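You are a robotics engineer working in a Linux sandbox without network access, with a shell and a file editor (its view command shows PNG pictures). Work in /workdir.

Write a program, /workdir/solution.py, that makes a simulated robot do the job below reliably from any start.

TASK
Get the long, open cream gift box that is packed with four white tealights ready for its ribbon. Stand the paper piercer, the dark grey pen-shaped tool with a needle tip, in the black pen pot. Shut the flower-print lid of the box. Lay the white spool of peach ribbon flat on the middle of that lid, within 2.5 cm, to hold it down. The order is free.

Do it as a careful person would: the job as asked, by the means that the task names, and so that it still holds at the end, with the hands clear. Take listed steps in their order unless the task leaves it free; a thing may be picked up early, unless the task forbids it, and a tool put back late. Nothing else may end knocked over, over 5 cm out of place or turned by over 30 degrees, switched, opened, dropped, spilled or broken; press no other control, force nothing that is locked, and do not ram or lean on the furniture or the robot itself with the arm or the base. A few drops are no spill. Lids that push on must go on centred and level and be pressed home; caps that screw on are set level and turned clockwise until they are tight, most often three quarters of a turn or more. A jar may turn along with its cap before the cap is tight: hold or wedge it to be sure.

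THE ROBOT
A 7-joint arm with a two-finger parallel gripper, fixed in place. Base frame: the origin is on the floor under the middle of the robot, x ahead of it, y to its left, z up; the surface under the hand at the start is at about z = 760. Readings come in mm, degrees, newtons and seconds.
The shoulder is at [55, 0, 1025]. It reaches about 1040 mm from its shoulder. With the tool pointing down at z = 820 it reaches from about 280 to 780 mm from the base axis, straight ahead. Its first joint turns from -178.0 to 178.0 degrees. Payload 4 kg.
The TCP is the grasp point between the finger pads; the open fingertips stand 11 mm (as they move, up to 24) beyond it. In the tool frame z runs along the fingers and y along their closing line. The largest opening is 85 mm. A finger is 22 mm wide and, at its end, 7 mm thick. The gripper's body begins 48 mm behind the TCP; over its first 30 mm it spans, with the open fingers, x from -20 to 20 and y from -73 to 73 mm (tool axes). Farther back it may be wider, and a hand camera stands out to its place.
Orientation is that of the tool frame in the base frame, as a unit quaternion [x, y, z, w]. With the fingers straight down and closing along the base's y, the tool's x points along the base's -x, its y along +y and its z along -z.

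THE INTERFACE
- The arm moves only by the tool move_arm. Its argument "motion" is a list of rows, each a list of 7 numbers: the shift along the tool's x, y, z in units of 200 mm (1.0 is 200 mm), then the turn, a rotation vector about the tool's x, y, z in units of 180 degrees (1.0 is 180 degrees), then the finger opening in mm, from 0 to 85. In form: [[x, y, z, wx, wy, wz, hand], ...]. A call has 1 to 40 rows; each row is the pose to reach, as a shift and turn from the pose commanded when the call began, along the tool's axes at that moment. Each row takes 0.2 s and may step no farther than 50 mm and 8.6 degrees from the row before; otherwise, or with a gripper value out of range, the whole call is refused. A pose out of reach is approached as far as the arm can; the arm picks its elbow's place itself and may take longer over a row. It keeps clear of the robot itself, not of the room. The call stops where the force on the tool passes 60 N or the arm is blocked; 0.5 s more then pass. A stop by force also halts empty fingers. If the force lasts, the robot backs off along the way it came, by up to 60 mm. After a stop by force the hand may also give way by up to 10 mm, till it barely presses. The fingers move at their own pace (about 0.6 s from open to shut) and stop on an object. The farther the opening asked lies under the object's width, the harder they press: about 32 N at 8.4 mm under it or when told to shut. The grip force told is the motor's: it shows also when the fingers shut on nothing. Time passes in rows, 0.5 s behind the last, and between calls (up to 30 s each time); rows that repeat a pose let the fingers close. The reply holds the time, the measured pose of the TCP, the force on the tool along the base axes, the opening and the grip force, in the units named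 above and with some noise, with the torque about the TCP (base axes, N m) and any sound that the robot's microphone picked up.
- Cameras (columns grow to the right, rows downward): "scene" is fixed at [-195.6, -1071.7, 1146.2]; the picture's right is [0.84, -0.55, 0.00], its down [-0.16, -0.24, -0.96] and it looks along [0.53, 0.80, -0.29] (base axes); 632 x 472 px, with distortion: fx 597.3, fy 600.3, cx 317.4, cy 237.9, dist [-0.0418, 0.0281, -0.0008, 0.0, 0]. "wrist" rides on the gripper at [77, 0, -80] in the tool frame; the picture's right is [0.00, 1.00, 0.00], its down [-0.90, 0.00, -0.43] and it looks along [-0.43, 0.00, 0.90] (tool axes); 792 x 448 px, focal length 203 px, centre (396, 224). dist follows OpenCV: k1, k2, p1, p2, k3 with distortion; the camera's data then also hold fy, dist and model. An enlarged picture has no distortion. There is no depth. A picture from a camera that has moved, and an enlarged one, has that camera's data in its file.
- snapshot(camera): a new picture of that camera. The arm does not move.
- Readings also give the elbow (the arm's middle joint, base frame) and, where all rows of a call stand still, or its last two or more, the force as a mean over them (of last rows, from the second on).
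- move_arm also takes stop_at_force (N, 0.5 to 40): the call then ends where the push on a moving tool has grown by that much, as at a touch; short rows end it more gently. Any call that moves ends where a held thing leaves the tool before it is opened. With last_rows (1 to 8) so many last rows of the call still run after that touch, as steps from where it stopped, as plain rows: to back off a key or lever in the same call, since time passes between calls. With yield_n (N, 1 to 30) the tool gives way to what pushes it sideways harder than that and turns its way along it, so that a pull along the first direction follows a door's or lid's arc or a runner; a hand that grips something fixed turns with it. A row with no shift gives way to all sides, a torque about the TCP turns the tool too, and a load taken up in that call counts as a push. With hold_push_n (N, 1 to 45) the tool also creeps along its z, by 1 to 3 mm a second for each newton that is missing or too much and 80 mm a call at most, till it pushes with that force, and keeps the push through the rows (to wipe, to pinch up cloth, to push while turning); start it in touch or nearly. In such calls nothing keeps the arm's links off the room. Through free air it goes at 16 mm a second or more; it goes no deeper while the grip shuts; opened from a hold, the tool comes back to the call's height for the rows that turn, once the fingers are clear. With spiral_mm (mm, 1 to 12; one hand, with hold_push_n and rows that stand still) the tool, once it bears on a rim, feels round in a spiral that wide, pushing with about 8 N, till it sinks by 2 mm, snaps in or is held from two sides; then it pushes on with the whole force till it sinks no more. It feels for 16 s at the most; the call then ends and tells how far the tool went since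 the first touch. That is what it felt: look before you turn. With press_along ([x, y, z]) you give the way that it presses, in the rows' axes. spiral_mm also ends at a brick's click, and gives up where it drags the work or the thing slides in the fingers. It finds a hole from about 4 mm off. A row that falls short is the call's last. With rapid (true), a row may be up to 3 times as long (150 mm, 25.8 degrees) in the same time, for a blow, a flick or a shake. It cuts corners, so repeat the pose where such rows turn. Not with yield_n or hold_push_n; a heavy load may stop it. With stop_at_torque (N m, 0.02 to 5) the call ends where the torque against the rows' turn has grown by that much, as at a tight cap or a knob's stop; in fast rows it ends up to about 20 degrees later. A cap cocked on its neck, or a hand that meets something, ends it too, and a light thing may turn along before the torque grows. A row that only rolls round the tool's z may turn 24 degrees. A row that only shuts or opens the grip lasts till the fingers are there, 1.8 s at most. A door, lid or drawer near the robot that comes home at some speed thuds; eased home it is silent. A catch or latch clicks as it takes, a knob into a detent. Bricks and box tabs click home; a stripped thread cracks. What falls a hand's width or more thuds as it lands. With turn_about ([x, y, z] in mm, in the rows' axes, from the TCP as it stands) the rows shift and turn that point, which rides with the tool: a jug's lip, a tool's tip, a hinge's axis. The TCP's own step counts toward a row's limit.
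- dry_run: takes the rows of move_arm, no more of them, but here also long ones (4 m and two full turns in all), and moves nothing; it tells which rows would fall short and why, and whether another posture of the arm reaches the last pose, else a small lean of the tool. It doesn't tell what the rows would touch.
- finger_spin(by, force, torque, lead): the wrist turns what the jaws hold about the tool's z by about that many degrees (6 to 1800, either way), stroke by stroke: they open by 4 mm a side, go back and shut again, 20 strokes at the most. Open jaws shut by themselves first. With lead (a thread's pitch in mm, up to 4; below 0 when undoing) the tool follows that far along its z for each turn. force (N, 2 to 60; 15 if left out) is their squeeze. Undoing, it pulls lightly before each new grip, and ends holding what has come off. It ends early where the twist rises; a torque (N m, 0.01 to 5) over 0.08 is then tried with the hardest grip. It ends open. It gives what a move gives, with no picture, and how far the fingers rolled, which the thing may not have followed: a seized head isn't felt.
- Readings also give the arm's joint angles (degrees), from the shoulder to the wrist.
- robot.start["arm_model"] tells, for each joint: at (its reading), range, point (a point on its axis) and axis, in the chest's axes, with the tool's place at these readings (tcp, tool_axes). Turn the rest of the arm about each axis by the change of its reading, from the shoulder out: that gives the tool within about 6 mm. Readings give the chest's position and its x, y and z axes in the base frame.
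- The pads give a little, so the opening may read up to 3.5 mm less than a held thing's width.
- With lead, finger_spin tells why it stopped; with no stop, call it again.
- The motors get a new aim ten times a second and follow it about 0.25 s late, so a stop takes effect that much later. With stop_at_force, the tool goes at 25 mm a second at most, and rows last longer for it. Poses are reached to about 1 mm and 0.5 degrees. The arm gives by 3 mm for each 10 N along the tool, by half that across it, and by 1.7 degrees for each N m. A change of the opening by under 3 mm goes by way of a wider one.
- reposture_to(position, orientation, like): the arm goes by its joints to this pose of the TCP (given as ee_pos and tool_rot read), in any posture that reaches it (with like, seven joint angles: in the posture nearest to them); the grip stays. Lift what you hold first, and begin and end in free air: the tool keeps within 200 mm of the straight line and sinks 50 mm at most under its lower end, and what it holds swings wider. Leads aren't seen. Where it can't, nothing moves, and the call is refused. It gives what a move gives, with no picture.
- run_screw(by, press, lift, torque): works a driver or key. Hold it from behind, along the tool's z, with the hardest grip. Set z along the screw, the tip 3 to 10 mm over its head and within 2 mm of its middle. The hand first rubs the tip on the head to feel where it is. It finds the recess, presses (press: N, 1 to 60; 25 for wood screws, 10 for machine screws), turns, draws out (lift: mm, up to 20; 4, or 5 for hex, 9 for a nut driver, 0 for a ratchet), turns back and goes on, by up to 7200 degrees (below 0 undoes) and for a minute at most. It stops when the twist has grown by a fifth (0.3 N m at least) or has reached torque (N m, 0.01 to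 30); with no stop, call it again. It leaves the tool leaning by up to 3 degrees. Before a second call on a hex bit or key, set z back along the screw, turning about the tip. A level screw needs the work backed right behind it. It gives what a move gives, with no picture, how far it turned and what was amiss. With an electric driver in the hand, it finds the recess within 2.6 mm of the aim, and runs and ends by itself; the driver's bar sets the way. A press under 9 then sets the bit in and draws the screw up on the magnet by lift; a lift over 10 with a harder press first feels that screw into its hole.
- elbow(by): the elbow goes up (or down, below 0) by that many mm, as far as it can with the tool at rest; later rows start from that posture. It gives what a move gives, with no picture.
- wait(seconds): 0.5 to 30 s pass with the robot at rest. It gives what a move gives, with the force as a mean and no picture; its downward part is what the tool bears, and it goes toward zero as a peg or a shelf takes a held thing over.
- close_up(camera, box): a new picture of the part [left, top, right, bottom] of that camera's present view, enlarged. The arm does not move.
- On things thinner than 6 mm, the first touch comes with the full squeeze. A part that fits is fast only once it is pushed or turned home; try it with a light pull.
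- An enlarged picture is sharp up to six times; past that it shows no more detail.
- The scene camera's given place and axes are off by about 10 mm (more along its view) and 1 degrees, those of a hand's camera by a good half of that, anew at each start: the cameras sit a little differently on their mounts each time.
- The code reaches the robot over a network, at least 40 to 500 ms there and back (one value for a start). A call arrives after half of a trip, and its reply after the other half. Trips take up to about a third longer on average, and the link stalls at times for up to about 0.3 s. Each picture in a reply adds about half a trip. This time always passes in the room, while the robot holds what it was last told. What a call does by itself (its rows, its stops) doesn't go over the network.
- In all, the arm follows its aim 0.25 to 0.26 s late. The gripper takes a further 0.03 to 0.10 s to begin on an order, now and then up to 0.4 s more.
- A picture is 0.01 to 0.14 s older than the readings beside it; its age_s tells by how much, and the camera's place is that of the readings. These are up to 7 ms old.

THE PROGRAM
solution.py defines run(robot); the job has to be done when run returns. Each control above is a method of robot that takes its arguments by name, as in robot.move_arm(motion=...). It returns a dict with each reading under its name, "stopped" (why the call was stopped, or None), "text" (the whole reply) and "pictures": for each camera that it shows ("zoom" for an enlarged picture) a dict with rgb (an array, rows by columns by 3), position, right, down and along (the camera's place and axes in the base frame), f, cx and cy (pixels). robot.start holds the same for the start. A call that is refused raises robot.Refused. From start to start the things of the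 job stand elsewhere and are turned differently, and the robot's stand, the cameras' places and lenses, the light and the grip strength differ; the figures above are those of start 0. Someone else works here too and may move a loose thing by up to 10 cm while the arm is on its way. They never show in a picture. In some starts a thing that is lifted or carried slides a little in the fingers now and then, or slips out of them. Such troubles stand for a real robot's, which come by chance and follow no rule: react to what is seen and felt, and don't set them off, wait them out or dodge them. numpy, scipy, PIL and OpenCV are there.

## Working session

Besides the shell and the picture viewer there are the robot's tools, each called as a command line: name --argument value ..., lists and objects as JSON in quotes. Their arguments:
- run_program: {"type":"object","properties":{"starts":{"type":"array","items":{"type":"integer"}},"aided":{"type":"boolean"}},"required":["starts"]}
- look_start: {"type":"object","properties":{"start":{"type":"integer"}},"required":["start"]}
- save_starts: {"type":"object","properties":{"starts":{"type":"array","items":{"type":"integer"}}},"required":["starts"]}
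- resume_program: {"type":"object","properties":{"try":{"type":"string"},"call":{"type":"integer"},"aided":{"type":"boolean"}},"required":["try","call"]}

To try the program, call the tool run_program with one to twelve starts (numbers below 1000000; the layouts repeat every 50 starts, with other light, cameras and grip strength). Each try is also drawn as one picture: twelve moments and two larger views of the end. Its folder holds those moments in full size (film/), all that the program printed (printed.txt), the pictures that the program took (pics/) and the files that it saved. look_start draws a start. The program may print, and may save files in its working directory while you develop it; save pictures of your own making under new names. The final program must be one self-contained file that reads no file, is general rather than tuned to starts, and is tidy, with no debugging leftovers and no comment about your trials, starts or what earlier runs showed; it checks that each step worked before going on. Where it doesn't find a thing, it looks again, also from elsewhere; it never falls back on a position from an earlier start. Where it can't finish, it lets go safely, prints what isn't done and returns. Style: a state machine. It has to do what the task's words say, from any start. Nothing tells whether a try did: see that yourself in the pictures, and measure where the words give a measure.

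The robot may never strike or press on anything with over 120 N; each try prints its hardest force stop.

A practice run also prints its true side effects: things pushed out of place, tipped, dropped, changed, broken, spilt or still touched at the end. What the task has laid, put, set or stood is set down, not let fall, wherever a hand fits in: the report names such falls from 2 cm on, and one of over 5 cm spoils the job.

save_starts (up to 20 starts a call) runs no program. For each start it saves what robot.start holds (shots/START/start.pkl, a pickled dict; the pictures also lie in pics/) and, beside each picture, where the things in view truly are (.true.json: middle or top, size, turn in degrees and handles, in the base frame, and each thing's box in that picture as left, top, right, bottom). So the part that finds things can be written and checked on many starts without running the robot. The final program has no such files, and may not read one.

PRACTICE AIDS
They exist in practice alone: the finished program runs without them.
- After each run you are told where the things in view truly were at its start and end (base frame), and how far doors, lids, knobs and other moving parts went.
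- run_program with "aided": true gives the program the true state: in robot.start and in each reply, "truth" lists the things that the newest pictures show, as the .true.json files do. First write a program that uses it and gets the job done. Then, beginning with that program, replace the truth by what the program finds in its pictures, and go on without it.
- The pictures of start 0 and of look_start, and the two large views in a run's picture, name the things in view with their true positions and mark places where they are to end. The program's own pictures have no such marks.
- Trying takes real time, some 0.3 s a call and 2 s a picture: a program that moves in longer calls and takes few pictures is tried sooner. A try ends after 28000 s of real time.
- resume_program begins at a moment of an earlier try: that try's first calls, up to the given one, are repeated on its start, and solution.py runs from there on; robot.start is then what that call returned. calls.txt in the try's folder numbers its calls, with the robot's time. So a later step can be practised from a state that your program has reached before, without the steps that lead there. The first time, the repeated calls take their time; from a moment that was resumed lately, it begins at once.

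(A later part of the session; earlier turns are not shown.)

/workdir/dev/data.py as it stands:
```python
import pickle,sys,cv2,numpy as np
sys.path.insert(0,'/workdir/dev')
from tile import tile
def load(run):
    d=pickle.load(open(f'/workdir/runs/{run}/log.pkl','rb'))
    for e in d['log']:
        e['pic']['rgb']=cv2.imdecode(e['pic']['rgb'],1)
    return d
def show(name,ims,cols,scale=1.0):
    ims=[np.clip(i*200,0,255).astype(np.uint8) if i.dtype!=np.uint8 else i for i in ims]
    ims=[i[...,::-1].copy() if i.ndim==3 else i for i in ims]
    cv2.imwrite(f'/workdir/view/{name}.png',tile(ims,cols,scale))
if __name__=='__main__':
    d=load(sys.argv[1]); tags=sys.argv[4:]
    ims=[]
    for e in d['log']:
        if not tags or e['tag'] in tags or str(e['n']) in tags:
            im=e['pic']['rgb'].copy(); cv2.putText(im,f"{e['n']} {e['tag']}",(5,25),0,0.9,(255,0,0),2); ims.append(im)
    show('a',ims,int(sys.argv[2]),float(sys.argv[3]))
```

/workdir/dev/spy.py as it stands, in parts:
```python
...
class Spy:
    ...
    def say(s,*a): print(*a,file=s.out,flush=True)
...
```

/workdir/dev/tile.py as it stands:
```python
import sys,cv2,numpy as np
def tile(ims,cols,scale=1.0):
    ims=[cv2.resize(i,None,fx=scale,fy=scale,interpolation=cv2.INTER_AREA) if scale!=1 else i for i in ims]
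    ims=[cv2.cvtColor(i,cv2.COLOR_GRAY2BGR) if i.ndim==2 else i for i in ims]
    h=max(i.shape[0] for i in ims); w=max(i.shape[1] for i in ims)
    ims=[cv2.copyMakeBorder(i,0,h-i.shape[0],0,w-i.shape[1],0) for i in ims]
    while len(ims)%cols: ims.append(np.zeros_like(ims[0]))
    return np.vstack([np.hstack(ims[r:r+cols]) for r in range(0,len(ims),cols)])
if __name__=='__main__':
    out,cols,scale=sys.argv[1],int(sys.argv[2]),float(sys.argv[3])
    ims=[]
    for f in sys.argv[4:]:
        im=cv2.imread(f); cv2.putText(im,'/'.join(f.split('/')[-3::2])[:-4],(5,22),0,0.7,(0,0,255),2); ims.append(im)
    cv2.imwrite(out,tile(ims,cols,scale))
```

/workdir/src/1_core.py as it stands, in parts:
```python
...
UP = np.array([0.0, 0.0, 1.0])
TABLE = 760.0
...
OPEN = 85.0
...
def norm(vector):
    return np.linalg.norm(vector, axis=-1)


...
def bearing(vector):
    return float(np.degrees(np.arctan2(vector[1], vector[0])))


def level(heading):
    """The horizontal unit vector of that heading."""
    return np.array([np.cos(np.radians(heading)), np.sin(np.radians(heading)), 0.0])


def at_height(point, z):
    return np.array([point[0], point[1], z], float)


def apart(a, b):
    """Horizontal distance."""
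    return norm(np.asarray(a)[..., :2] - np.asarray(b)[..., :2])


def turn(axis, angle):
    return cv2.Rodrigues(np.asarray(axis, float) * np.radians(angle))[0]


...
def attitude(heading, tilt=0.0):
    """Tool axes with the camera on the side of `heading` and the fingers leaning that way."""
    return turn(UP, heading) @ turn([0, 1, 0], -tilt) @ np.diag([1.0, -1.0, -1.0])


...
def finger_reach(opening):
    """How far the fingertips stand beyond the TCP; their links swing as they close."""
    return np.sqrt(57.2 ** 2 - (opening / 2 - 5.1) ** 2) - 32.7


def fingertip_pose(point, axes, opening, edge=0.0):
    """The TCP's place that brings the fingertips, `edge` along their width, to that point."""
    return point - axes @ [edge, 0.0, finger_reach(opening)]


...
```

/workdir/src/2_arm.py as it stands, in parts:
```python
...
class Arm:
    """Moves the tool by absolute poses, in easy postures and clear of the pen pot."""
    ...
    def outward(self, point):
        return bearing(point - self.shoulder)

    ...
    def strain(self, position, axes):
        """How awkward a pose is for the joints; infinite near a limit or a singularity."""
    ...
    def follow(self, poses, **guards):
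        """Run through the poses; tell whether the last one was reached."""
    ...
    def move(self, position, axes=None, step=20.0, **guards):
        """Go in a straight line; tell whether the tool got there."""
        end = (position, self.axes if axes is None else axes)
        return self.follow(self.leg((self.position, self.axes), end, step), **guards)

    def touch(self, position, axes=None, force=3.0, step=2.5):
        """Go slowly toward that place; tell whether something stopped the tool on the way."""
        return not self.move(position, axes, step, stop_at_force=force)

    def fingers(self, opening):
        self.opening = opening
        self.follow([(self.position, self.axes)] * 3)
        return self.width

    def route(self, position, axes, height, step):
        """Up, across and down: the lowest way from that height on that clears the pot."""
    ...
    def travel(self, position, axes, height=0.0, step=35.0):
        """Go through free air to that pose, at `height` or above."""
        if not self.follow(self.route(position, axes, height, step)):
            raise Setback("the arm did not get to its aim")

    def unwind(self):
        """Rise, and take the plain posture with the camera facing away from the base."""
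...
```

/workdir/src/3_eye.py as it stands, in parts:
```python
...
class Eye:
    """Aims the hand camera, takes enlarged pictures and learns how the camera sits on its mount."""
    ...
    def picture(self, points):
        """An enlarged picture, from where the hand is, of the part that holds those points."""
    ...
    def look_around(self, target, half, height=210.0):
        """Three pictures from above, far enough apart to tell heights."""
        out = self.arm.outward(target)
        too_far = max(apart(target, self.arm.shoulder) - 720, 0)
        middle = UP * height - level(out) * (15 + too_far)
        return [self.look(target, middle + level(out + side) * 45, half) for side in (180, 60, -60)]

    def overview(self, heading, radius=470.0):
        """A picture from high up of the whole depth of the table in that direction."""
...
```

View /workdir/view/a.png

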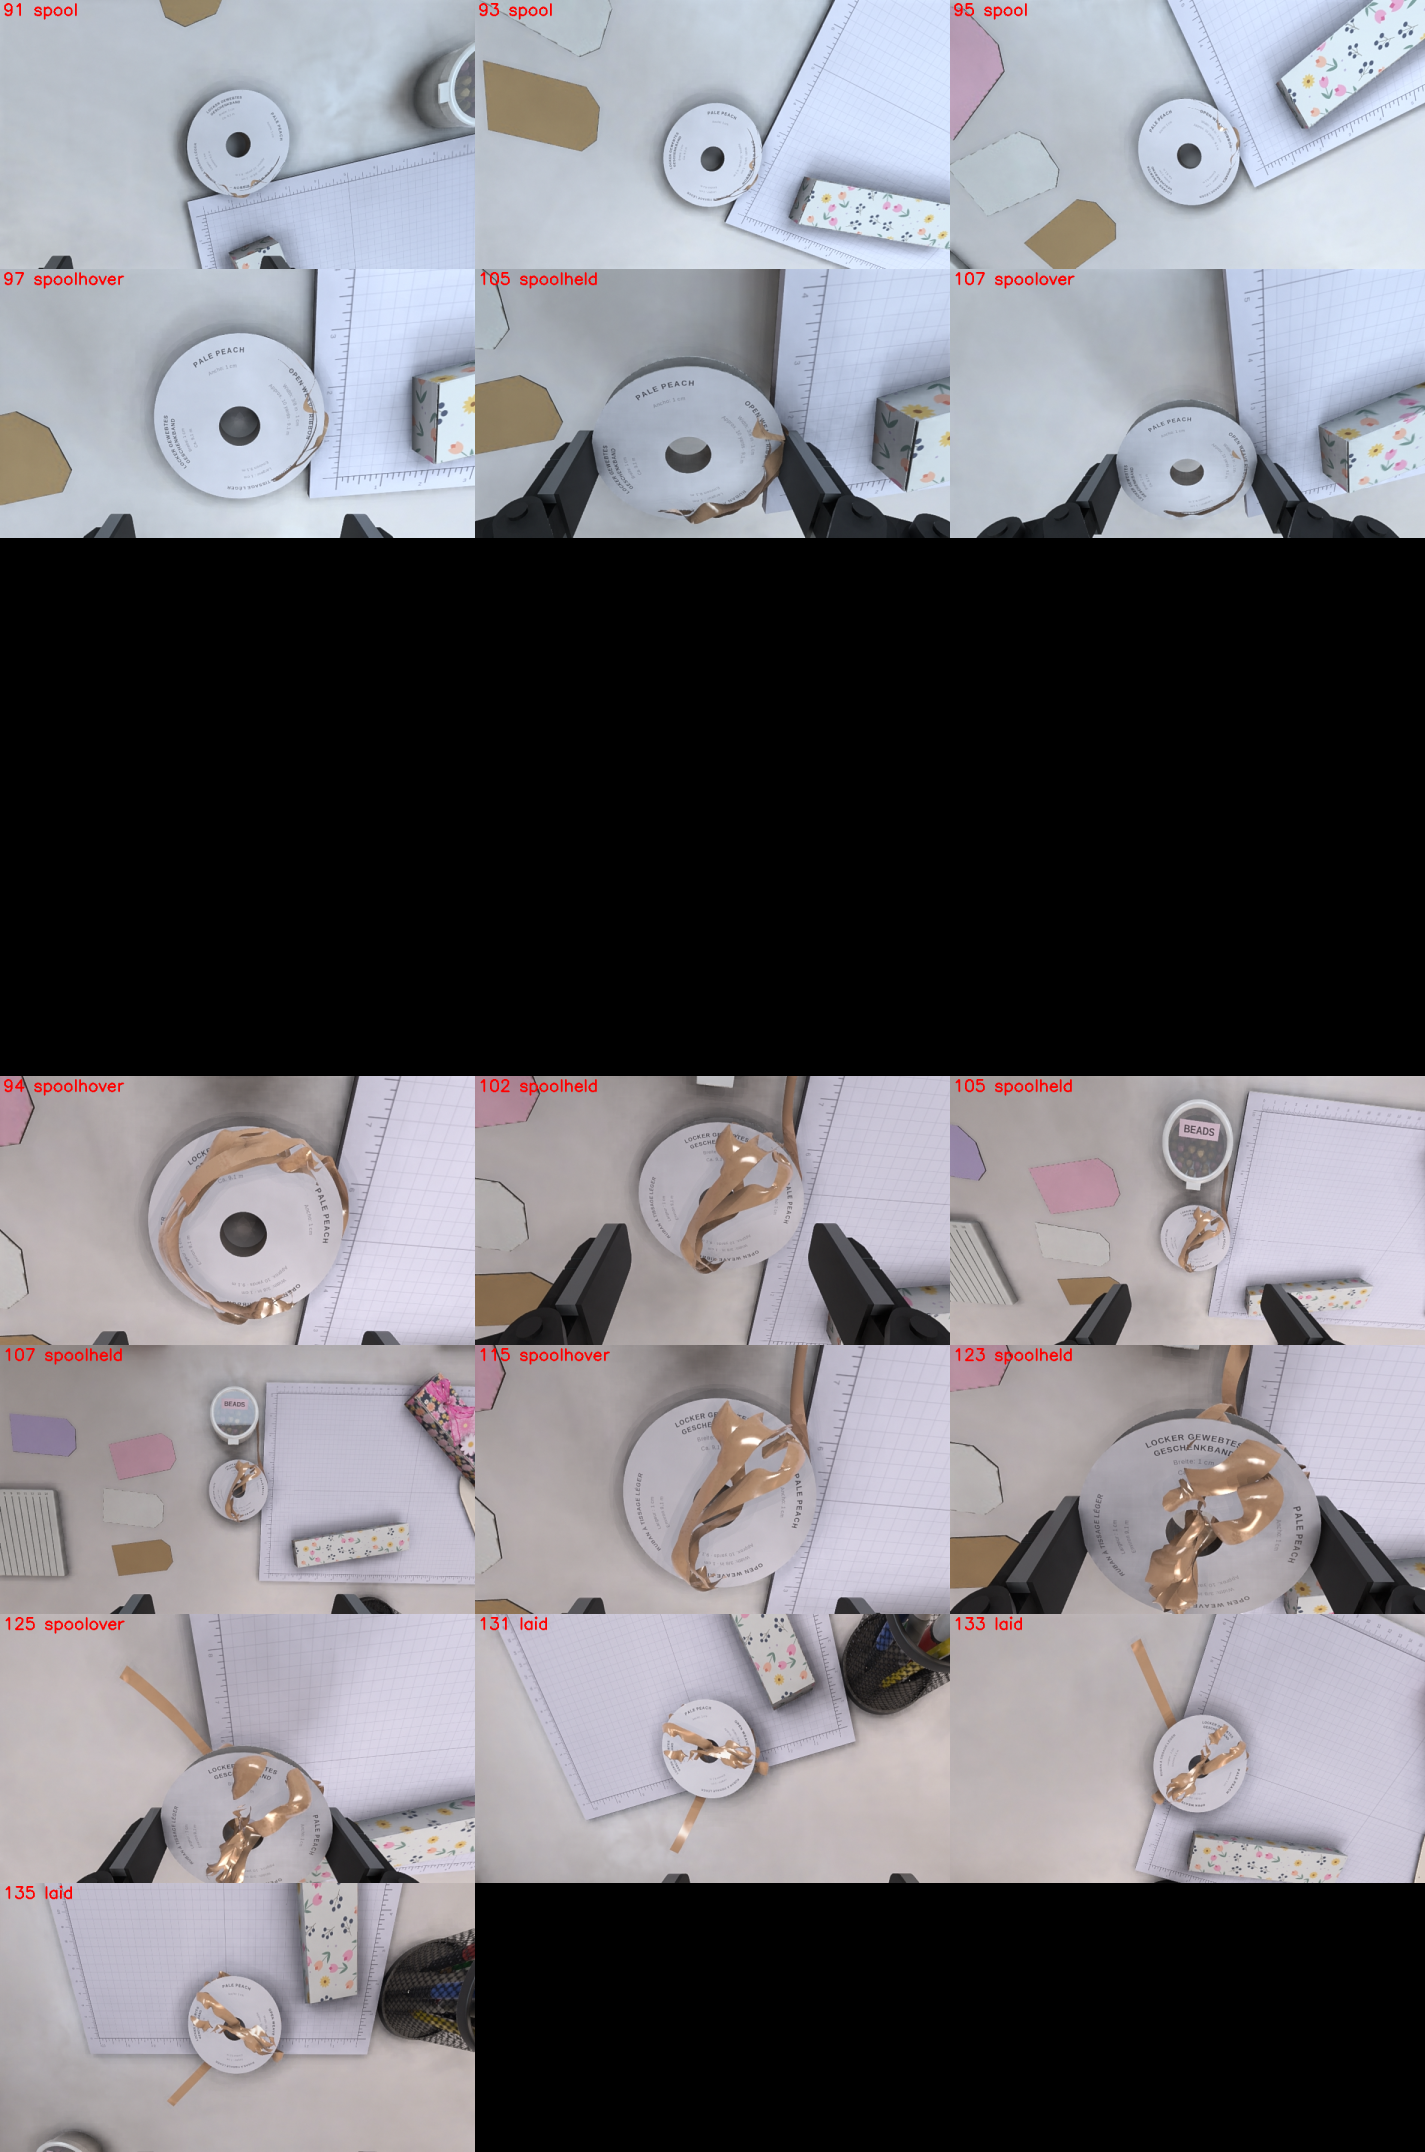

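```bash
cd /workdir; cat > /tmp/lay.py <<'E'
import json,glob,numpy as np
for s in range(30):
    T={}
    for f in glob.glob(f'shots/{s}/**/*.true.json',recursive=True):
        d=json.load(open(f)); d=d if isinstance(d,list) else d.get('things',d)
        for t in d:
            if 'centre' in t or t['name'] not in T: T[t['name']]=t
    lid=T['flowered gift box lid']; sp=np.array(T['peach ribbon spool']['centre']); pc=np.array(T['paper piercer']['centre']); yaw=T['paper piercer']['yaw']
    base=0 if yaw>-85 else -45; a=np.radians(base); R=np.array([[np.cos(a),-np.sin(a)],[np.sin(a),np.cos(a)]])
    pad=pc[:2]+R@[-12,-32]; q=(sp[:2]-pad)@R; e=np.abs(q)-[139.5,216.5]; d=np.linalg.norm(np.maximum(e,0))+min(e.max(),0)
    bead=pad+R@[93,255]
    print(s,base,'spool',sp,'rel',q.round(),'outside by',round(d-41.5,1) if d>0 else f'on pad {d:.0f}','r',round(np.hypot(sp[0]-55,sp[1])),'bead gap',round(np.linalg.norm(bead-sp[:2])-71.5),'tilt',T['peach ribbon spool'].get('tilt'),'piercer z',pc[2])
E
python /tmp/lay.py; python - <<'E'
import sys; sys.path.insert(0,'dev')
from data import *
ims=[]
for r in ('012_start13','012_start9','012_start7','009_start5'):
    d=load(r)
    for e in d['log']:
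        if e['n'] in (5,9,29) :
            p=e['pic']; c=np.array(e['known']['peach ribbon spool']['centre'])-p['position']; u=c@p['right']/(c@p['along'])*p['f']+p['cx']; v=c@p['down']/(c@p['along'])*p['f']+p['cy']; h=int(70*p['f']/(c@p['along']))
            ims.append(cv2.resize(cv2.getRectSubPix(p['rgb'],(2*h,2*h),(float(u),float(v))),(220,220)))
show('a',ims,6)
E
```

```text
0 -45 spool [ 562. -467.  766.] rel [  7. 265.] outside by 6.6 r 689 bead gap 15 tilt 0 piercer z 770.0
1 -45 spool [ 496. -478.  766.] rel [-31. 260.] outside by 2.4 r 650 bead gap 53 tilt 0 piercer z 770.0
2 0 spool [ 884. -129.  771.] rel [114. 169.] outside by on pad -26 r 839 bead gap 17 tilt 0 piercer z 770.0
3 0 spool [770. -60. 771.] rel [ 50. 138.] outside by on pad -78 r 718 bead gap 53 tilt 0 piercer z 770.0
4 -45 spool [ 467. -551.  771.] rel [ 49. 139.] outside by on pad -78 r 688 bead gap 53 tilt 0 piercer z 770.0
5 -45 spool [ 551. -630.  766.] rel [171. 140.] outside by -9.9 r 802 bead gap 67 tilt 0 piercer z 772.0
6 -45 spool [ 453. -579.  771.] rel [ 59. 159.] outside by on pad -58 r 703 bead gap 31 tilt 0 piercer z 770.0
7 -45 spool [ 450. -441.  767.] rel [-90. 254.] outside by -4.0 r 592 bead gap 111 tilt 0 piercer z 771.0
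8 0 spool [780. -46. 771.] rel [110. 152.] outside by on pad -30 r 726 bead gap 33 tilt 0 piercer z 770.0
9 0 spool [ 892. -187.  766.] rel [174. 110.] outside by -7.0 r 858 bead gap 95 tilt 0 piercer z 771.0
10 -45 spool [ 477. -697.  771.] rel [110.  93.] outside by on pad -30 r 815 bead gap 92 tilt 0 piercer z 770.0
11 -45 spool [ 495. -673.  771.] rel [105. 123.] outside by on pad -34 r 804 bead gap 62 tilt 0 piercer z 770.0
12 -45 spool [ 467. -622.  771.] rel [ 49. 139.] outside by on pad -78 r 746 bead gap 53 tilt 0 piercer z 770.0
13 -45 spool [ 515. -438.  767.] rel [  4. 253.] outside by -5.4 r 635 bead gap 18 tilt 0 piercer z 772.0
14 -45 spool [ 502. -658.  771.] rel [ 49. 137.] outside by on pad -79 r 795 bead gap 54 tilt 0 piercer z 770.0
15 -45 spool [ 502. -587.  771.] rel [ 49. 137.] outside by on pad -79 r 738 bead gap 54 tilt 0 piercer z 770.0
16 -45 spool [ 557. -612.  771.] rel [106. 159.] outside by on pad -33 r 792 bead gap 26 tilt 0 piercer z 770.0
17 -45 spool [ 431. -658.  771.] rel [ 49. 137.] outside by on pad -79 r 758 bead gap 54 tilt 0 piercer z 770.0
18 0 spool [720. -60. 771.] rel [ 50. 138.] outside by on pad -78 r 668 bead gap 53 tilt 0 piercer z 770.0
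19 0 spool [720. -60. 771.] rel [ 50. 138.] outside by on pad -78 r 668 bead gap 53 tilt 0 piercer z 770.0
20 -45 spool [ 487. -551.  771.] rel [ 13. 152.] outside by on pad -64 r 700 bead gap 59 tilt 0 piercer z 770.0
21 0 spool [ 824. -114.  771.] rel [104. 134.] outside by on pad -36 r 777 bead gap 50 tilt 0 piercer z 770.0
22 0 spool [ 828. -175.  771.] rel [108. 123.] outside by on pad -32 r 793 bead gap 61 tilt 0 piercer z 770.0
23 0 spool [554.  61. 766.] rel [-116.  259.] outside by 1.0 r 503 bead gap 138 tilt 0 piercer z 770.0
24 0 spool [ 720. -160.  771.] rel [ 50. 138.] outside by on pad -78 r 684 bead gap 53 tilt 0 piercer z 770.0
25 -45 spool [ 502. -658.  771.] rel [ 49. 137.] outside by on pad -79 r 795 bead gap 54 tilt 0 piercer z 770.0
26 -45 spool [ 502. -587.  771.] rel [ 49. 137.] outside by on pad -79 r 738 bead gap 54 tilt 0 piercer z 770.0
27 0 spool [ 832. -124.  771.] rel [112. 174.] outside by on pad -28 r 787 bead gap 12 tilt 0 piercer z 770.0
28 0 spool [ 781. -196.  771.] rel [111. 102.] outside by on pad -28 r 752 bead gap 83 tilt 0 piercer z 770.0
29 -45 spool [ 530. -569.  771.] rel [107. 171.] outside by on pad -33 r 741 bead gap 14 tilt 0 piercer z 770.0
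```

View /workdir/view/a.png

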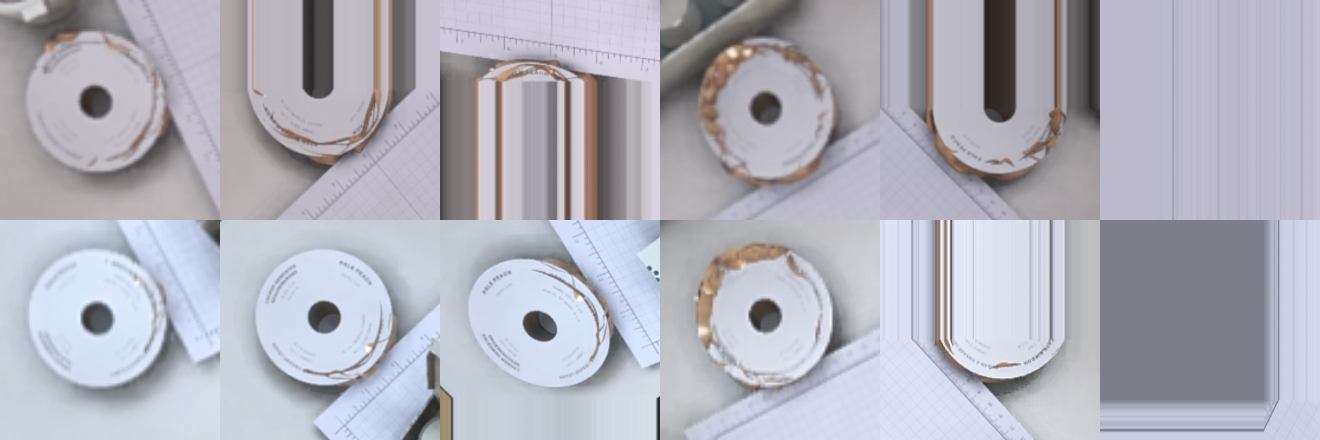

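```bash
cd /workdir; cat > dev/exp2.py <<'E'

def job(robot):
    arm=Arm(robot); eye=Eye(robot,arm); T=robot.truth
    def tag(t): robot.tag=t; robot.say('--',t)
    C=lambda n: np.array(T[n]['centre'])
    def peek(P,half=70): return eye.picture(P+half*np.array([level(a) for a in range(0,360,30)]))
    arm.unwind(); tag('survey')
    lid=T['flowered gift box lid']; h0=arm.outward(np.array(lid['pivot']))
    for d in (-30,0): eye.overview(h0+d)
    if abs(C('peach ribbon spool')[0]-450)<5:
        for rows in ([[0,0,.2,0,0,0,85]],[[0,0,0,0,.2,0,85],[0,0,0,0,.45,0,85],[3,0,0,0,.45,0,85]]):
            r=robot._r.dry_run(motion=rows); print({k:v for k,v in r.items() if k!='truth'})
    arm.pot=pot=at_height(T['pen pot'].get('centre',T['pen pot'].get('top')),TABLE)
    lid=T['flowered gift box lid']; back=np.cross(lid['axis'],UP); back/=norm(back); piv=np.array(lid['pivot']); mid=piv-back*20
    R=attitude(bearing(back),0)
    def at(ang,off):
        a=np.radians(ang); return fingertip_pose(piv+(-back*np.cos(a)+UP*np.sin(a))*30+(back*np.sin(a)+UP*np.cos(a))*off,R,0,-11)
    arm.opening=0; arm.travel(at(110,14)+UP*40,R); arm.touch(at(110,14),step=5)
    arm.follow([(at(a,1),R) for a in np.arange(110,4,-5)],stop_at_force=5); arm.touch(arm.position-UP*8,step=1.5); arm.move(arm.position+UP*50)
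    arm.opening=OPEN; tag('spool'); eye.look_around(C('peach ribbon spool')+UP*6,125)
    c=C('peach ribbon spool'); pad0=C('grid pad'); q=(c-pad0)@turn(UP,bearing(back)-11)
    out=level(bearing(back)-11+(0 if abs(q[0])-139>abs(q[1])-216 else 90))
    def force(label):
        r=robot.wait(seconds=1.5); arm.reading=r; print(label,r['force'],r['width'],end=' | ')
    foot=at_height(c,762); opts=[]
    for d,t in product((-20,-10,0,10,20,160,170,180,190,200),range(0,41,5)):
        hd=bearing(out)+d; R=attitude(hd,t); p=fingertip_pose(foot,R,85,-min(t*.5,7))+UP*np.sin(np.radians(t))*(11-min(t*.5,7)); f=level(hd); sd=np.cross(UP,f)
        gap=min(apart(foot+f*a+sd*b,C('bead pot'))-36 for a in(-40,-15,10) for b in(-50,50))
        opts.append((arm.strain(p,R)+arm.strain(p+UP*40,R)+(t/25)**2+max(15-gap,0),d,t,p))
    _,d,t,p=min(opts,key=lambda o:o[0]); hd=bearing(out)+d; R=attitude(hd,t); f=level(hd); print('grip',d,t)
    arm.travel(p-f*26-R[:,2]*50,R); tag('spoolhover'); peek(c); arm.move(p-f*26-R[:,2]*18,R)
    if arm.touch(p-f*26,R): print('descent touched',arm.position[2]-p[2]); arm.move(arm.position+UP*1.5)
    arm.move(at_height(p,arm.position[2]),R,4,stop_at_force=6); arm.touch(p,R); force('open')
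    arm.fingers(72); force('shut'); arm.move(arm.position+out*16,step=2); force('drawn'); tag('drawn'); peek(c,120); print('pad',C('grid pad')-pad0)
    arm.move(arm.position+UP*14,step=3); force('lifted'); tag('lifted'); peek(c,120); print('pad',C('grid pad')-pad0,T['peach ribbon spool']['tilt'])
    arm.move(arm.position+UP*30)
    goal=at_height(p+mid-c,p[2]+785-foot[2]+2)
    ok=arm.follow(arm.route(goal+UP*22,R,0,25)); tag('spoolover'); peek(mid,110)
    print('touch',arm.touch(goal-UP*8,R),arm.position[2]-goal[2]); arm.fingers(OPEN); arm.move(arm.position-f*25+UP*25,step=4); arm.move(arm.position+UP*60)
    tag('laid'); eye.look_around(mid+UP*13,115); print('spool off',np.round(C('peach ribbon spool')-mid,1),T['peach ribbon spool']['tilt'])
E
cat src/1_core.py src/2_arm.py src/3_eye.py dev/spy.py dev/exp2.py > solution.py; python -c "import solution"
```

```text
(no output)
```

run_program --starts '[5,7,9,13]' --aided true

```text
start 5: the program ran to its end; ended at 85 s after 45 calls; force stops 0; side effects: grid pad was pushed out of place; pen pot was pushed out of place; peach spool doesn't lie flat; picture: runs/013_start5/film.png
truly, at the start (base frame, mm): paper piercer middle [362.0, -594.0, 772.0], turned -108.0 degrees; pen pot top [128.0, -496.0, 764.0], turned 135.0 degrees; flowered gift box lid middle [356.0, -507.0, 807.0], turned to 112.9 degrees (shut 0.0, open 135.0); peach ribbon spool middle [551.0, -630.0, 766.0], turned 139.0 degrees; pencil middle [159.0, -487.0, 849.0], turned -163.0 degrees; pen middle [135.0, -468.0, 835.0], turned -105.0 degrees; pen middle [109.0, -475.0, 835.0], turned -43.0 degrees; tealight middle [366.0, -445.0, 774.0], turned -135.0 degrees; marker pen middle [138.0, -509.0, 831.0], turned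 -119.0 degrees; tealight middle [345.0, -477.0, 774.0], turned -67.0 degrees; pencil middle [97.0, -504.0, 849.0], turned 16.0 degrees; flowered gift box middle [333.0, -492.0, 775.0], turned -123.0 degrees; pen middle [120.0, -523.0, 835.0], turned 71.0 degrees; tealight middle [324.0, -509.0, 774.0], turned 0.0 degrees; pen pot middle [128.0, -496.0, 809.0], turned 135.0 degrees; tealight middle [303.0, -540.0, 774.0], turned 67.0 degrees
truly, at the end (base frame, mm): paper piercer middle [192.0, -537.0, 770.0], turned -96.0 degrees; pen pot top [24.0, -444.0, 764.0], turned 84.0 degrees; flowered gift box lid middle [140.0, -442.0, 784.0], turned to -0.0 degrees (shut 0.0, open 135.0); peach ribbon spool middle [337.0, -496.0, 788.0], turned 141.0 degrees; ribbon middle [345.0, -501.0, 783.0], its own corners [[366.0, -479.0, 794.0], [369.0, -482.0, 786.0], [333.0, -460.0, 767.0], [331.0, -456.0, 774.0]], 34% lying open; flowered gift box middle [142.0, -443.0, 774.0], turned -111.0 degrees; grid pad middle [165.0, -559.0, 763.0], turned -122.0 degrees; pencil middle [49.0, -464.0, 849.0], turned 137.0 degrees; finished gift middle [205.0, -636.0, 782.0], turned -163.0 degrees; pen middle [38.0, -432.0, 827.0], turned -110.0 degrees; marker pen middle [38.0, -452.0, 827.0], turned -142.0 degrees; pen middle [21.0, -457.0, 824.0], turned 147.0 degrees; pen middle [19.0, -437.0, 823.0], turned 9.0 degrees; pen pot middle [24.0, -444.0, 809.0], turned 84.0 degrees; pencil middle [10.0, -455.0, 835.0], turned 70.0 degrees; bead pot lid middle [578.0, -496.0, 784.0], turned -135.0 degrees
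truly, parts that move: flowered gift box lid turns from 0 (shut) to 135 (open) degrees: 112.9 at the start, -0 to 112.9 on the way, -0 at the end; green gift box lid turns from 0 (shut) to 135 (open) degrees: -0 at the start, -0 to -0 on the way, -0 at the end
grip -10 20
descent touched 4.196681612327552
open [0.5, 0.0, 0.0] 85.0 | shut [-0.2, 1.0, 1.5] 82.8 | drawn [-2.6, 0.5, 0.5] 82.8 | pad [ 7. -8. -1.]
lifted [-1.7, -0.3, -3.5] 82.8 | pad [11. -9.  1.] 14
touch True 0.9966816123276203
spool off [ 3.7 -4.   2. ] 24

start 7: the program ran to its end; ended at 86 s after 46 calls; force stops 0; side effects: green ink was pushed out of place; pink ink was pushed out of place; card sheet was pushed out of place; picture: runs/013_start7/film.png
truly, at the start (base frame, mm): paper piercer middle [365.0, -670.0, 771.0], turned -109.0 degrees; pen pot top [55.0, -529.0, 764.0], turned 38.0 degrees; flowered gift box lid middle [361.0, -583.0, 807.0], turned to 110.0 degrees (shut 0.0, open 135.0); peach ribbon spool middle [450.0, -441.0, 767.0], turned 143.0 degrees; pencil middle [51.0, -497.0, 849.0], turned -81.0 degrees; pen middle [78.0, -512.0, 835.0], turned -140.0 degrees; pen middle [82.0, -539.0, 835.0], turned 158.0 degrees; pencil middle [60.0, -560.0, 849.0], turned 100.0 degrees; pen middle [29.0, -518.0, 835.0], turned -26.0 degrees; marker pen middle [41.0, -537.0, 831.0], turned 144.0 degrees; pen pot middle [55.0, -529.0, 809.0], turned 38.0 degrees; tealight middle [371.0, -521.0, 774.0], turned -135.0 degrees; tealight middle [350.0, -552.0, 774.0], turned -68.0 degrees; flowered gift box middle [339.0, -568.0, 775.0], turned -124.0 degrees; tealight middle [328.0, -583.0, 774.0], turned -1.0 degrees; tealight middle [307.0, -615.0, 774.0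], turned 66.0 degrees
truly, at the end (base frame, mm): paper piercer middle [279.0, -800.0, 770.0], turned -102.0 degrees; pen pot top [55.0, -529.0, 764.0], turned 38.0 degrees; flowered gift box lid middle [238.0, -700.0, 784.0], turned to -0.0 degrees (shut 0.0, open 135.0); peach ribbon spool middle [338.0, -559.0, 767.0], turned 149.0 degrees; ribbon middle [337.0, -558.0, 767.0], its own corners [[366.0, -540.0, 771.0], [366.0, -540.0, 762.0], [324.0, -527.0, 764.0], [325.0, -526.0, 774.0]], 14% lying open; pen middle [82.0, -539.0, 835.0], turned 158.0 degrees; pen middle [78.0, -512.0, 835.0], turned -140.0 degrees; flowered gift box middle [241.0, -701.0, 774.0], turned -117.0 degrees; pencil middle [60.0, -560.0, 849.0], turned 100.0 degrees; pencil middle [51.0, -497.0, 849.0], turned -81.0 degrees; pen pot middle [55.0, -529.0, 809.0], turned 38.0 degrees; marker pen middle [41.0, -537.0, 831.0], turned 144.0 degrees; pen middle [29.0, -518.0, 835.0], turned -26.0 degrees; grid pad middle [250.0, -817.0, 762.0], turned -128.0 degrees; bead pot lid middle [582.0, -563.0, 784.0], turned -135.0 degrees; bead pot middle [584.0, -565.0, 773.0], turned -135.0 degrees
truly, parts that move: flowered gift box lid turns from 0 (shut) to 135 (open) degrees: 110 at the start, -0 to 110 on the way, -0 at the end
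{'stopped': None, 'text': 'every row is in reach', 'every row is in reach': '', 'pictures': {}}
{'stopped': None, 'text': 'would fall short: row 2, 3 (row 2: joint 4 at its end (1 is at the shoulder); short by 1.0 mm and 25.0 degrees; no clear posture reaches the last pose from here)', 'would fall short': 'row 2, 3 (row 2: joint 4 at its end (1 is at the shoulder); short by 1.0 mm and 25.0 degrees; no clear posture reaches the last pose from here)', 'pictures': {}}
grip 200 0
open [0.4, -0.4, -0.5] 85.2 | shut [0.3, 1.3, 2.0] 82.7 | drawn [-2.7, -3.1, 2.0] 82.7 | pad [5. 8. 0.]
lifted [-0.9, -1.5, -3.5] 82.7 | pad [ 7. 12.  3.] 10
touch False -8.119773565098285
spool off [ -0.4   8.8 -19. ] 0

start 9: the program ran to its end; ended at 86 s after 45 calls; force stops 0; side effects: grid pad was pushed out of place; picture: runs/013_start9/film.png
truly, at the start (base frame, mm): paper piercer middle [730.0, -265.0, 771.0], turned -63.0 degrees; pen pot top [463.0, -578.0, 764.0], turned -168.0 degrees; flowered gift box lid middle [665.0, -207.0, 806.0], turned to 110.7 degrees (shut 0.0, open 135.0); peach ribbon spool middle [892.0, -187.0, 766.0], turned 2.0 degrees; tealight middle [636.0, -193.0, 773.0], turned -23.0 degrees; tealight middle [643.0, -230.0, 773.0], turned 44.0 degrees; flowered gift box middle [639.0, -212.0, 775.0], turned -79.0 degrees; tealight middle [629.0, -156.0, 773.0], turned -90.0 degrees; tealight middle [650.0, -268.0, 773.0], turned 111.0 degrees; grid pad middle [719.0, -297.0, 763.0], turned -90.0 degrees; pencil middle [472.0, -548.0, 849.0], turned -106.0 degrees; bone folder middle [678.0, -406.0, 768.0], turned -148.0 degrees; pen middle [443.0, -557.0, 835.0], turned -48.0 degrees; marker pen middle [480.0, -577.0, 831.0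], turned -62.0 degrees; pen middle [435.0, -583.0, 835.0], turned 14.0 degrees; finished gift middle [795.0, -341.0, 782.0], turned -131.0 degrees
truly, at the end (base frame, mm): paper piercer middle [516.0, -335.0, 771.0], turned -40.0 degrees; pen pot top [425.0, -602.0, 764.0], turned 162.0 degrees; flowered gift box lid middle [409.0, -324.0, 784.0], turned to -0.0 degrees (shut 0.0, open 135.0); peach ribbon spool middle [643.0, -210.0, 766.0], turned 3.0 degrees; ribbon middle [635.0, -215.0, 774.0], its own corners [[630.0, -243.0, 771.0], [632.0, -243.0, 762.0], [672.0, -232.0, 772.0], [671.0, -235.0, 781.0]], 26% lying open; finished gift middle [606.0, -379.0, 782.0], turned -107.0 degrees; grid pad middle [519.0, -370.0, 763.0], turned -66.0 degrees; flowered gift box middle [411.0, -323.0, 775.0], turned -55.0 degrees; bone folder middle [524.0, -485.0, 768.0], turned -125.0 degrees; bead pot lid middle [810.0, -42.0, 784.0], turned -90.0 degrees; tape runner middle [650.0, -508.0, 774.0], turned 30.0 degrees; bead pot middle [813.0, -42.0, 773.0], turned -90.0 degrees; chipboard tag middle [615.0, 100.0, 761.0], turned -82.0 degrees; pencil middle [448.0, -581.0, 849.0], turned -135.0 degrees; chipboard tag middle [690.0, 110.0, 761.0], turned -96.0 degrees; pen middle [418.0, -575.0, 834.0], turned -78.0 degrees
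truly, parts that move: flowered gift box lid turns from 0 (shut) to 135 (open) degrees: 110.7 at the start, -0 to 110.7 on the way, -0 at the end
grip -10 25
descent touched 4.263283612863233
open [0.1, 0.4, -0.2] 85.4 | shut [1.2, -1.4, 2.5] 82.6 | drawn [-4.0, -0.2, 1.2] 82.6 | pad [0. 0. 0.]
lifted [-0.9, -0.1, -3.9] 82.6 | pad [0. 0. 0.] 1
touch False -8.51835819356836
spool off [  3.6   1.8 -19. ] 0

start 13: the program crashed; ended at 34 s after 16 calls; force stops 0; side effects: none; picture: runs/013_start13/film.png
truly, at the start (base frame, mm): paper piercer middle [365.0, -600.0, 772.0], turned -109.0 degrees; pen pot top [214.0, -444.0, 764.0], turned -13.0 degrees; flowered gift box lid middle [360.0, -512.0, 808.0], turned to 110.0 degrees (shut 0.0, open 135.0); peach ribbon spool middle [515.0, -438.0, 767.0], turned 54.0 degrees; pencil middle [235.0, -420.0, 849.0], turned -132.0 degrees; pen middle [206.0, -417.0, 835.0], turned -77.0 degrees; pen middle [241.0, -451.0, 835.0], turned 169.0 degrees; pencil middle [192.0, -468.0, 849.0], turned 49.0 degrees; pen middle [223.0, -471.0, 835.0], turned 107.0 degrees; marker pen middle [198.0, -438.0, 831.0], turned 94.0 degrees; pen pot middle [214.0, -444.0, 809.0], turned -13.0 degrees; tealight middle [371.0, -450.0, 776.0], turned -135.0 degrees; tealight middle [349.0, -481.0, 775.0], turned -68.0 degrees; flowered gift box middle [339.0, -497.0, 776.0], turned -124.0 degrees; tealight middle [328.0, -513.0, 775.0], turned -1.0 degrees; tealight middle [307.0, -544.0, 775.0], turned 66.0 degrees
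truly, at the end (base frame, mm): paper piercer middle [365.0, -600.0, 772.0], turned -109.0 degrees; pen pot top [214.0, -444.0, 764.0], turned -13.0 degrees; flowered gift box lid middle [337.0, -496.0, 786.0], turned to -0.0 degrees (shut 0.0, open 135.0); peach ribbon spool middle [515.0, -438.0, 767.0], turned 54.0 degrees; ribbon middle [517.0, -440.0, 767.0], its own corners [[532.0, -467.0, 771.0], [533.0, -467.0, 762.0], [553.0, -430.0, 762.0], [555.0, -430.0, 771.0]], 20% lying open; flowered gift box middle [339.0, -497.0, 777.0], turned -124.0 degrees; bead pot lid middle [578.0, -496.0, 784.0], turned -135.0 degrees; bead pot middle [580.0, -498.0, 773.0], turned -135.0 degrees; pen middle [241.0, -451.0, 835.0], turned 169.0 degrees; pencil middle [235.0, -420.0, 849.0], turned -132.0 degrees; chipboard tag middle [541.0, -258.0, 761.0], turned -127.0 degrees; pen middle [223.0, -471.0, 835.0], turned 107.0 degrees; chipboard tag middle [601.0, -304.0, 761.0], turned -141.0 degrees; chipboard tag middle [640.0, -371.0, 761.0], turned -123.0 degrees; pen middle [206.0, -417.0, 835.0], turned -77.0 degrees; pen pot middle [214.0, -444.0, 809.0], turned -13.0 degrees
truly, parts that move: flowered gift box lid turns from 0 (shut) to 135 (open) degrees: 110 at the start, -0 to 110 on the way, -0 at the end
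Traceback (most recent call last):
  File "solution.py", line 489, in run
    try: job(robot)
         ~~~^^^^^^^
  File "solution.py", line 513, in job
    c=C('peach ribbon spool'); pad0=C('grid pad'); q=(c-pad0)@turn(UP,bearing(back)-11)
                                    ~^^^^^^^^^^^^
  File "solution.py", line 497, in <lambda>
    C=lambda n: np.array(T[n]['centre'])
                         ~^^^
KeyError: 'grid pad'
```

```bash
cd /workdir; python - <<'E'
s=open('dev/exp2.py').read()
i=s.index("    if abs(C('peach ribbon spool')[0]-450)<5:"); j=s.index("    arm.pot=pot=")
s=s[:i]+s[j:]
i=s.index("    c=C('peach ribbon spool'); pad0")
s=s[:i]+'''    c=C('peach ribbon spool'); pc0=C('paper piercer'); W=turn(UP,bearing(back)-11); q=(c-pc0)@W-[-12,-32,0]
    out=level(bearing(back)-11+(0 if abs(q[0])-139>abs(q[1])-216 else 90))
    def force(label):
        r=robot.wait(seconds=1.5); arm.reading=r; print(label,r['force'],r['width'],end=' | ')
    tip=at_height(c-out*(41.5+18),766); opts=[]
    for d,t in product((90,-90),range(-20,21,5)):
      for roll in (4,12,20):
        R=turn(np.cross(UP,out),-roll)@attitude(bearing(out)+d,t); opts.append((arm.strain(fingertip_pose(tip,R,0),R)+arm.strain(tip+UP*70,R)+(t/15)**2+(roll/15)**2,d,t,roll,R))
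    cost,d,t,roll,R=min(opts,key=lambda o:o[0]); print('pry',round(cost,1),d,t,roll)
    R=turn(np.cross(UP,out),-roll)@attitude(bearing(out)+d,t); side=R[:,1]*np.sign(R[:,1]@out); print('side',side.round(2),end=' ')
    p=fingertip_pose(tip,R,0); arm.opening=0; arm.travel(p+UP*45,R); tag('pryhover'); peek(c,90); arm.move(p+UP*10); print('touch',arm.touch(p-UP*8),round(arm.position[2]-p[2],1),end=' ')
    arm.move(arm.position-UP*4); force('press'); p=arm.position
    for w in (8,16,24,32):
        arm.opening=w; arm.follow([(p+side*w/2+R[:,2]*(finger_reach(0)-finger_reach(w)),R)]); print(arm.reading['force'],arm.width,end=' ')
    tag('pried'); peek(c,90); arm.move(arm.position+UP*50); arm.opening=OPEN
    tag('spool'); eye.look_around(C('peach ribbon spool')+UP*6,125); print('\\nspool moved',((C('peach ribbon spool')-c)@out).round(1),C('peach ribbon spool')[2],'piercer moved',C('paper piercer')-pc0); c=C('peach ribbon spool')
    foot=at_height(c,762); opts=[]
    for d,t in product((-30,-20,-10,0,10,20,30,150,160,170,180,190,200,210),range(0,41,5)):
        hd=bearing(out)+d; R=attitude(hd,t); p=fingertip_pose(foot,R,85,-min(t*.5,7))+UP*np.sin(np.radians(t))*(11-min(t*.5,7)); f=level(hd); sd=np.cross(UP,f)
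        gap=min(apart(foot+f*a+sd*b,C('bead pot'))-36 for a in(-40,-15,10) for b in(-50,50))
        opts.append((arm.strain(p,R)+arm.strain(p+UP*40,R)+(t/25)**2+max(15-gap,0),d,t,p))
    _,d,t,p=min(opts,key=lambda o:o[0]); hd=bearing(out)+d; R=attitude(hd,t); f=level(hd); print('grip',d,t,end=' ')
    arm.travel(p-f*26-R[:,2]*50,R); tag('spoolhover'); peek(c); arm.move(p-f*26-R[:,2]*18,R)
    if arm.touch(p-f*26,R): print('descent touched',round(arm.position[2]-p[2],1),end=' '); arm.move(arm.position+UP*1.5)
    arm.move(at_height(p,arm.position[2]),R,4,stop_at_force=6); force('open')
    arm.fingers(72); arm.move(arm.position+UP*14,step=3); force('lifted'); tag('lifted'); peek(c,120); print(T['peach ribbon spool']['tilt'])
    if arm.reading['force'][2]<-1.8: return
    arm.move(arm.position+UP*30)
    goal=at_height(p+mid-c,p[2]+785-foot[2]+2)
    ok=arm.follow(arm.route(goal+UP*25,R,0,25)); tag('spoolover'); peek(mid,110)
    print('touch',arm.touch(goal-UP*8,R),round(arm.position[2]-goal[2],1),end=' '); arm.fingers(OPEN); arm.move(arm.position-f*25+UP*25,step=4); arm.move(arm.position+UP*60)
    tag('laid'); eye.look_around(mid+UP*13,115); print('spool off',np.round(C('peach ribbon spool')-mid,1),T['peach ribbon spool']['tilt'])
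'''
open('dev/exp3.py','w').write(s)
E
cat src/1_core.py src/2_arm.py src/3_eye.py dev/spy.py dev/exp3.py > solution.py; python -c "
import solution as s,numpy as np
out=s.level(0); R=s.turn(np.cross(s.UP,out),-4)@s.attitude(90,0); print(R[:,1]*np.sign(R[:,1]@out))"
```

```text
[ 9.97564050e-01 -6.12323400e-17  6.97564737e-02]
```

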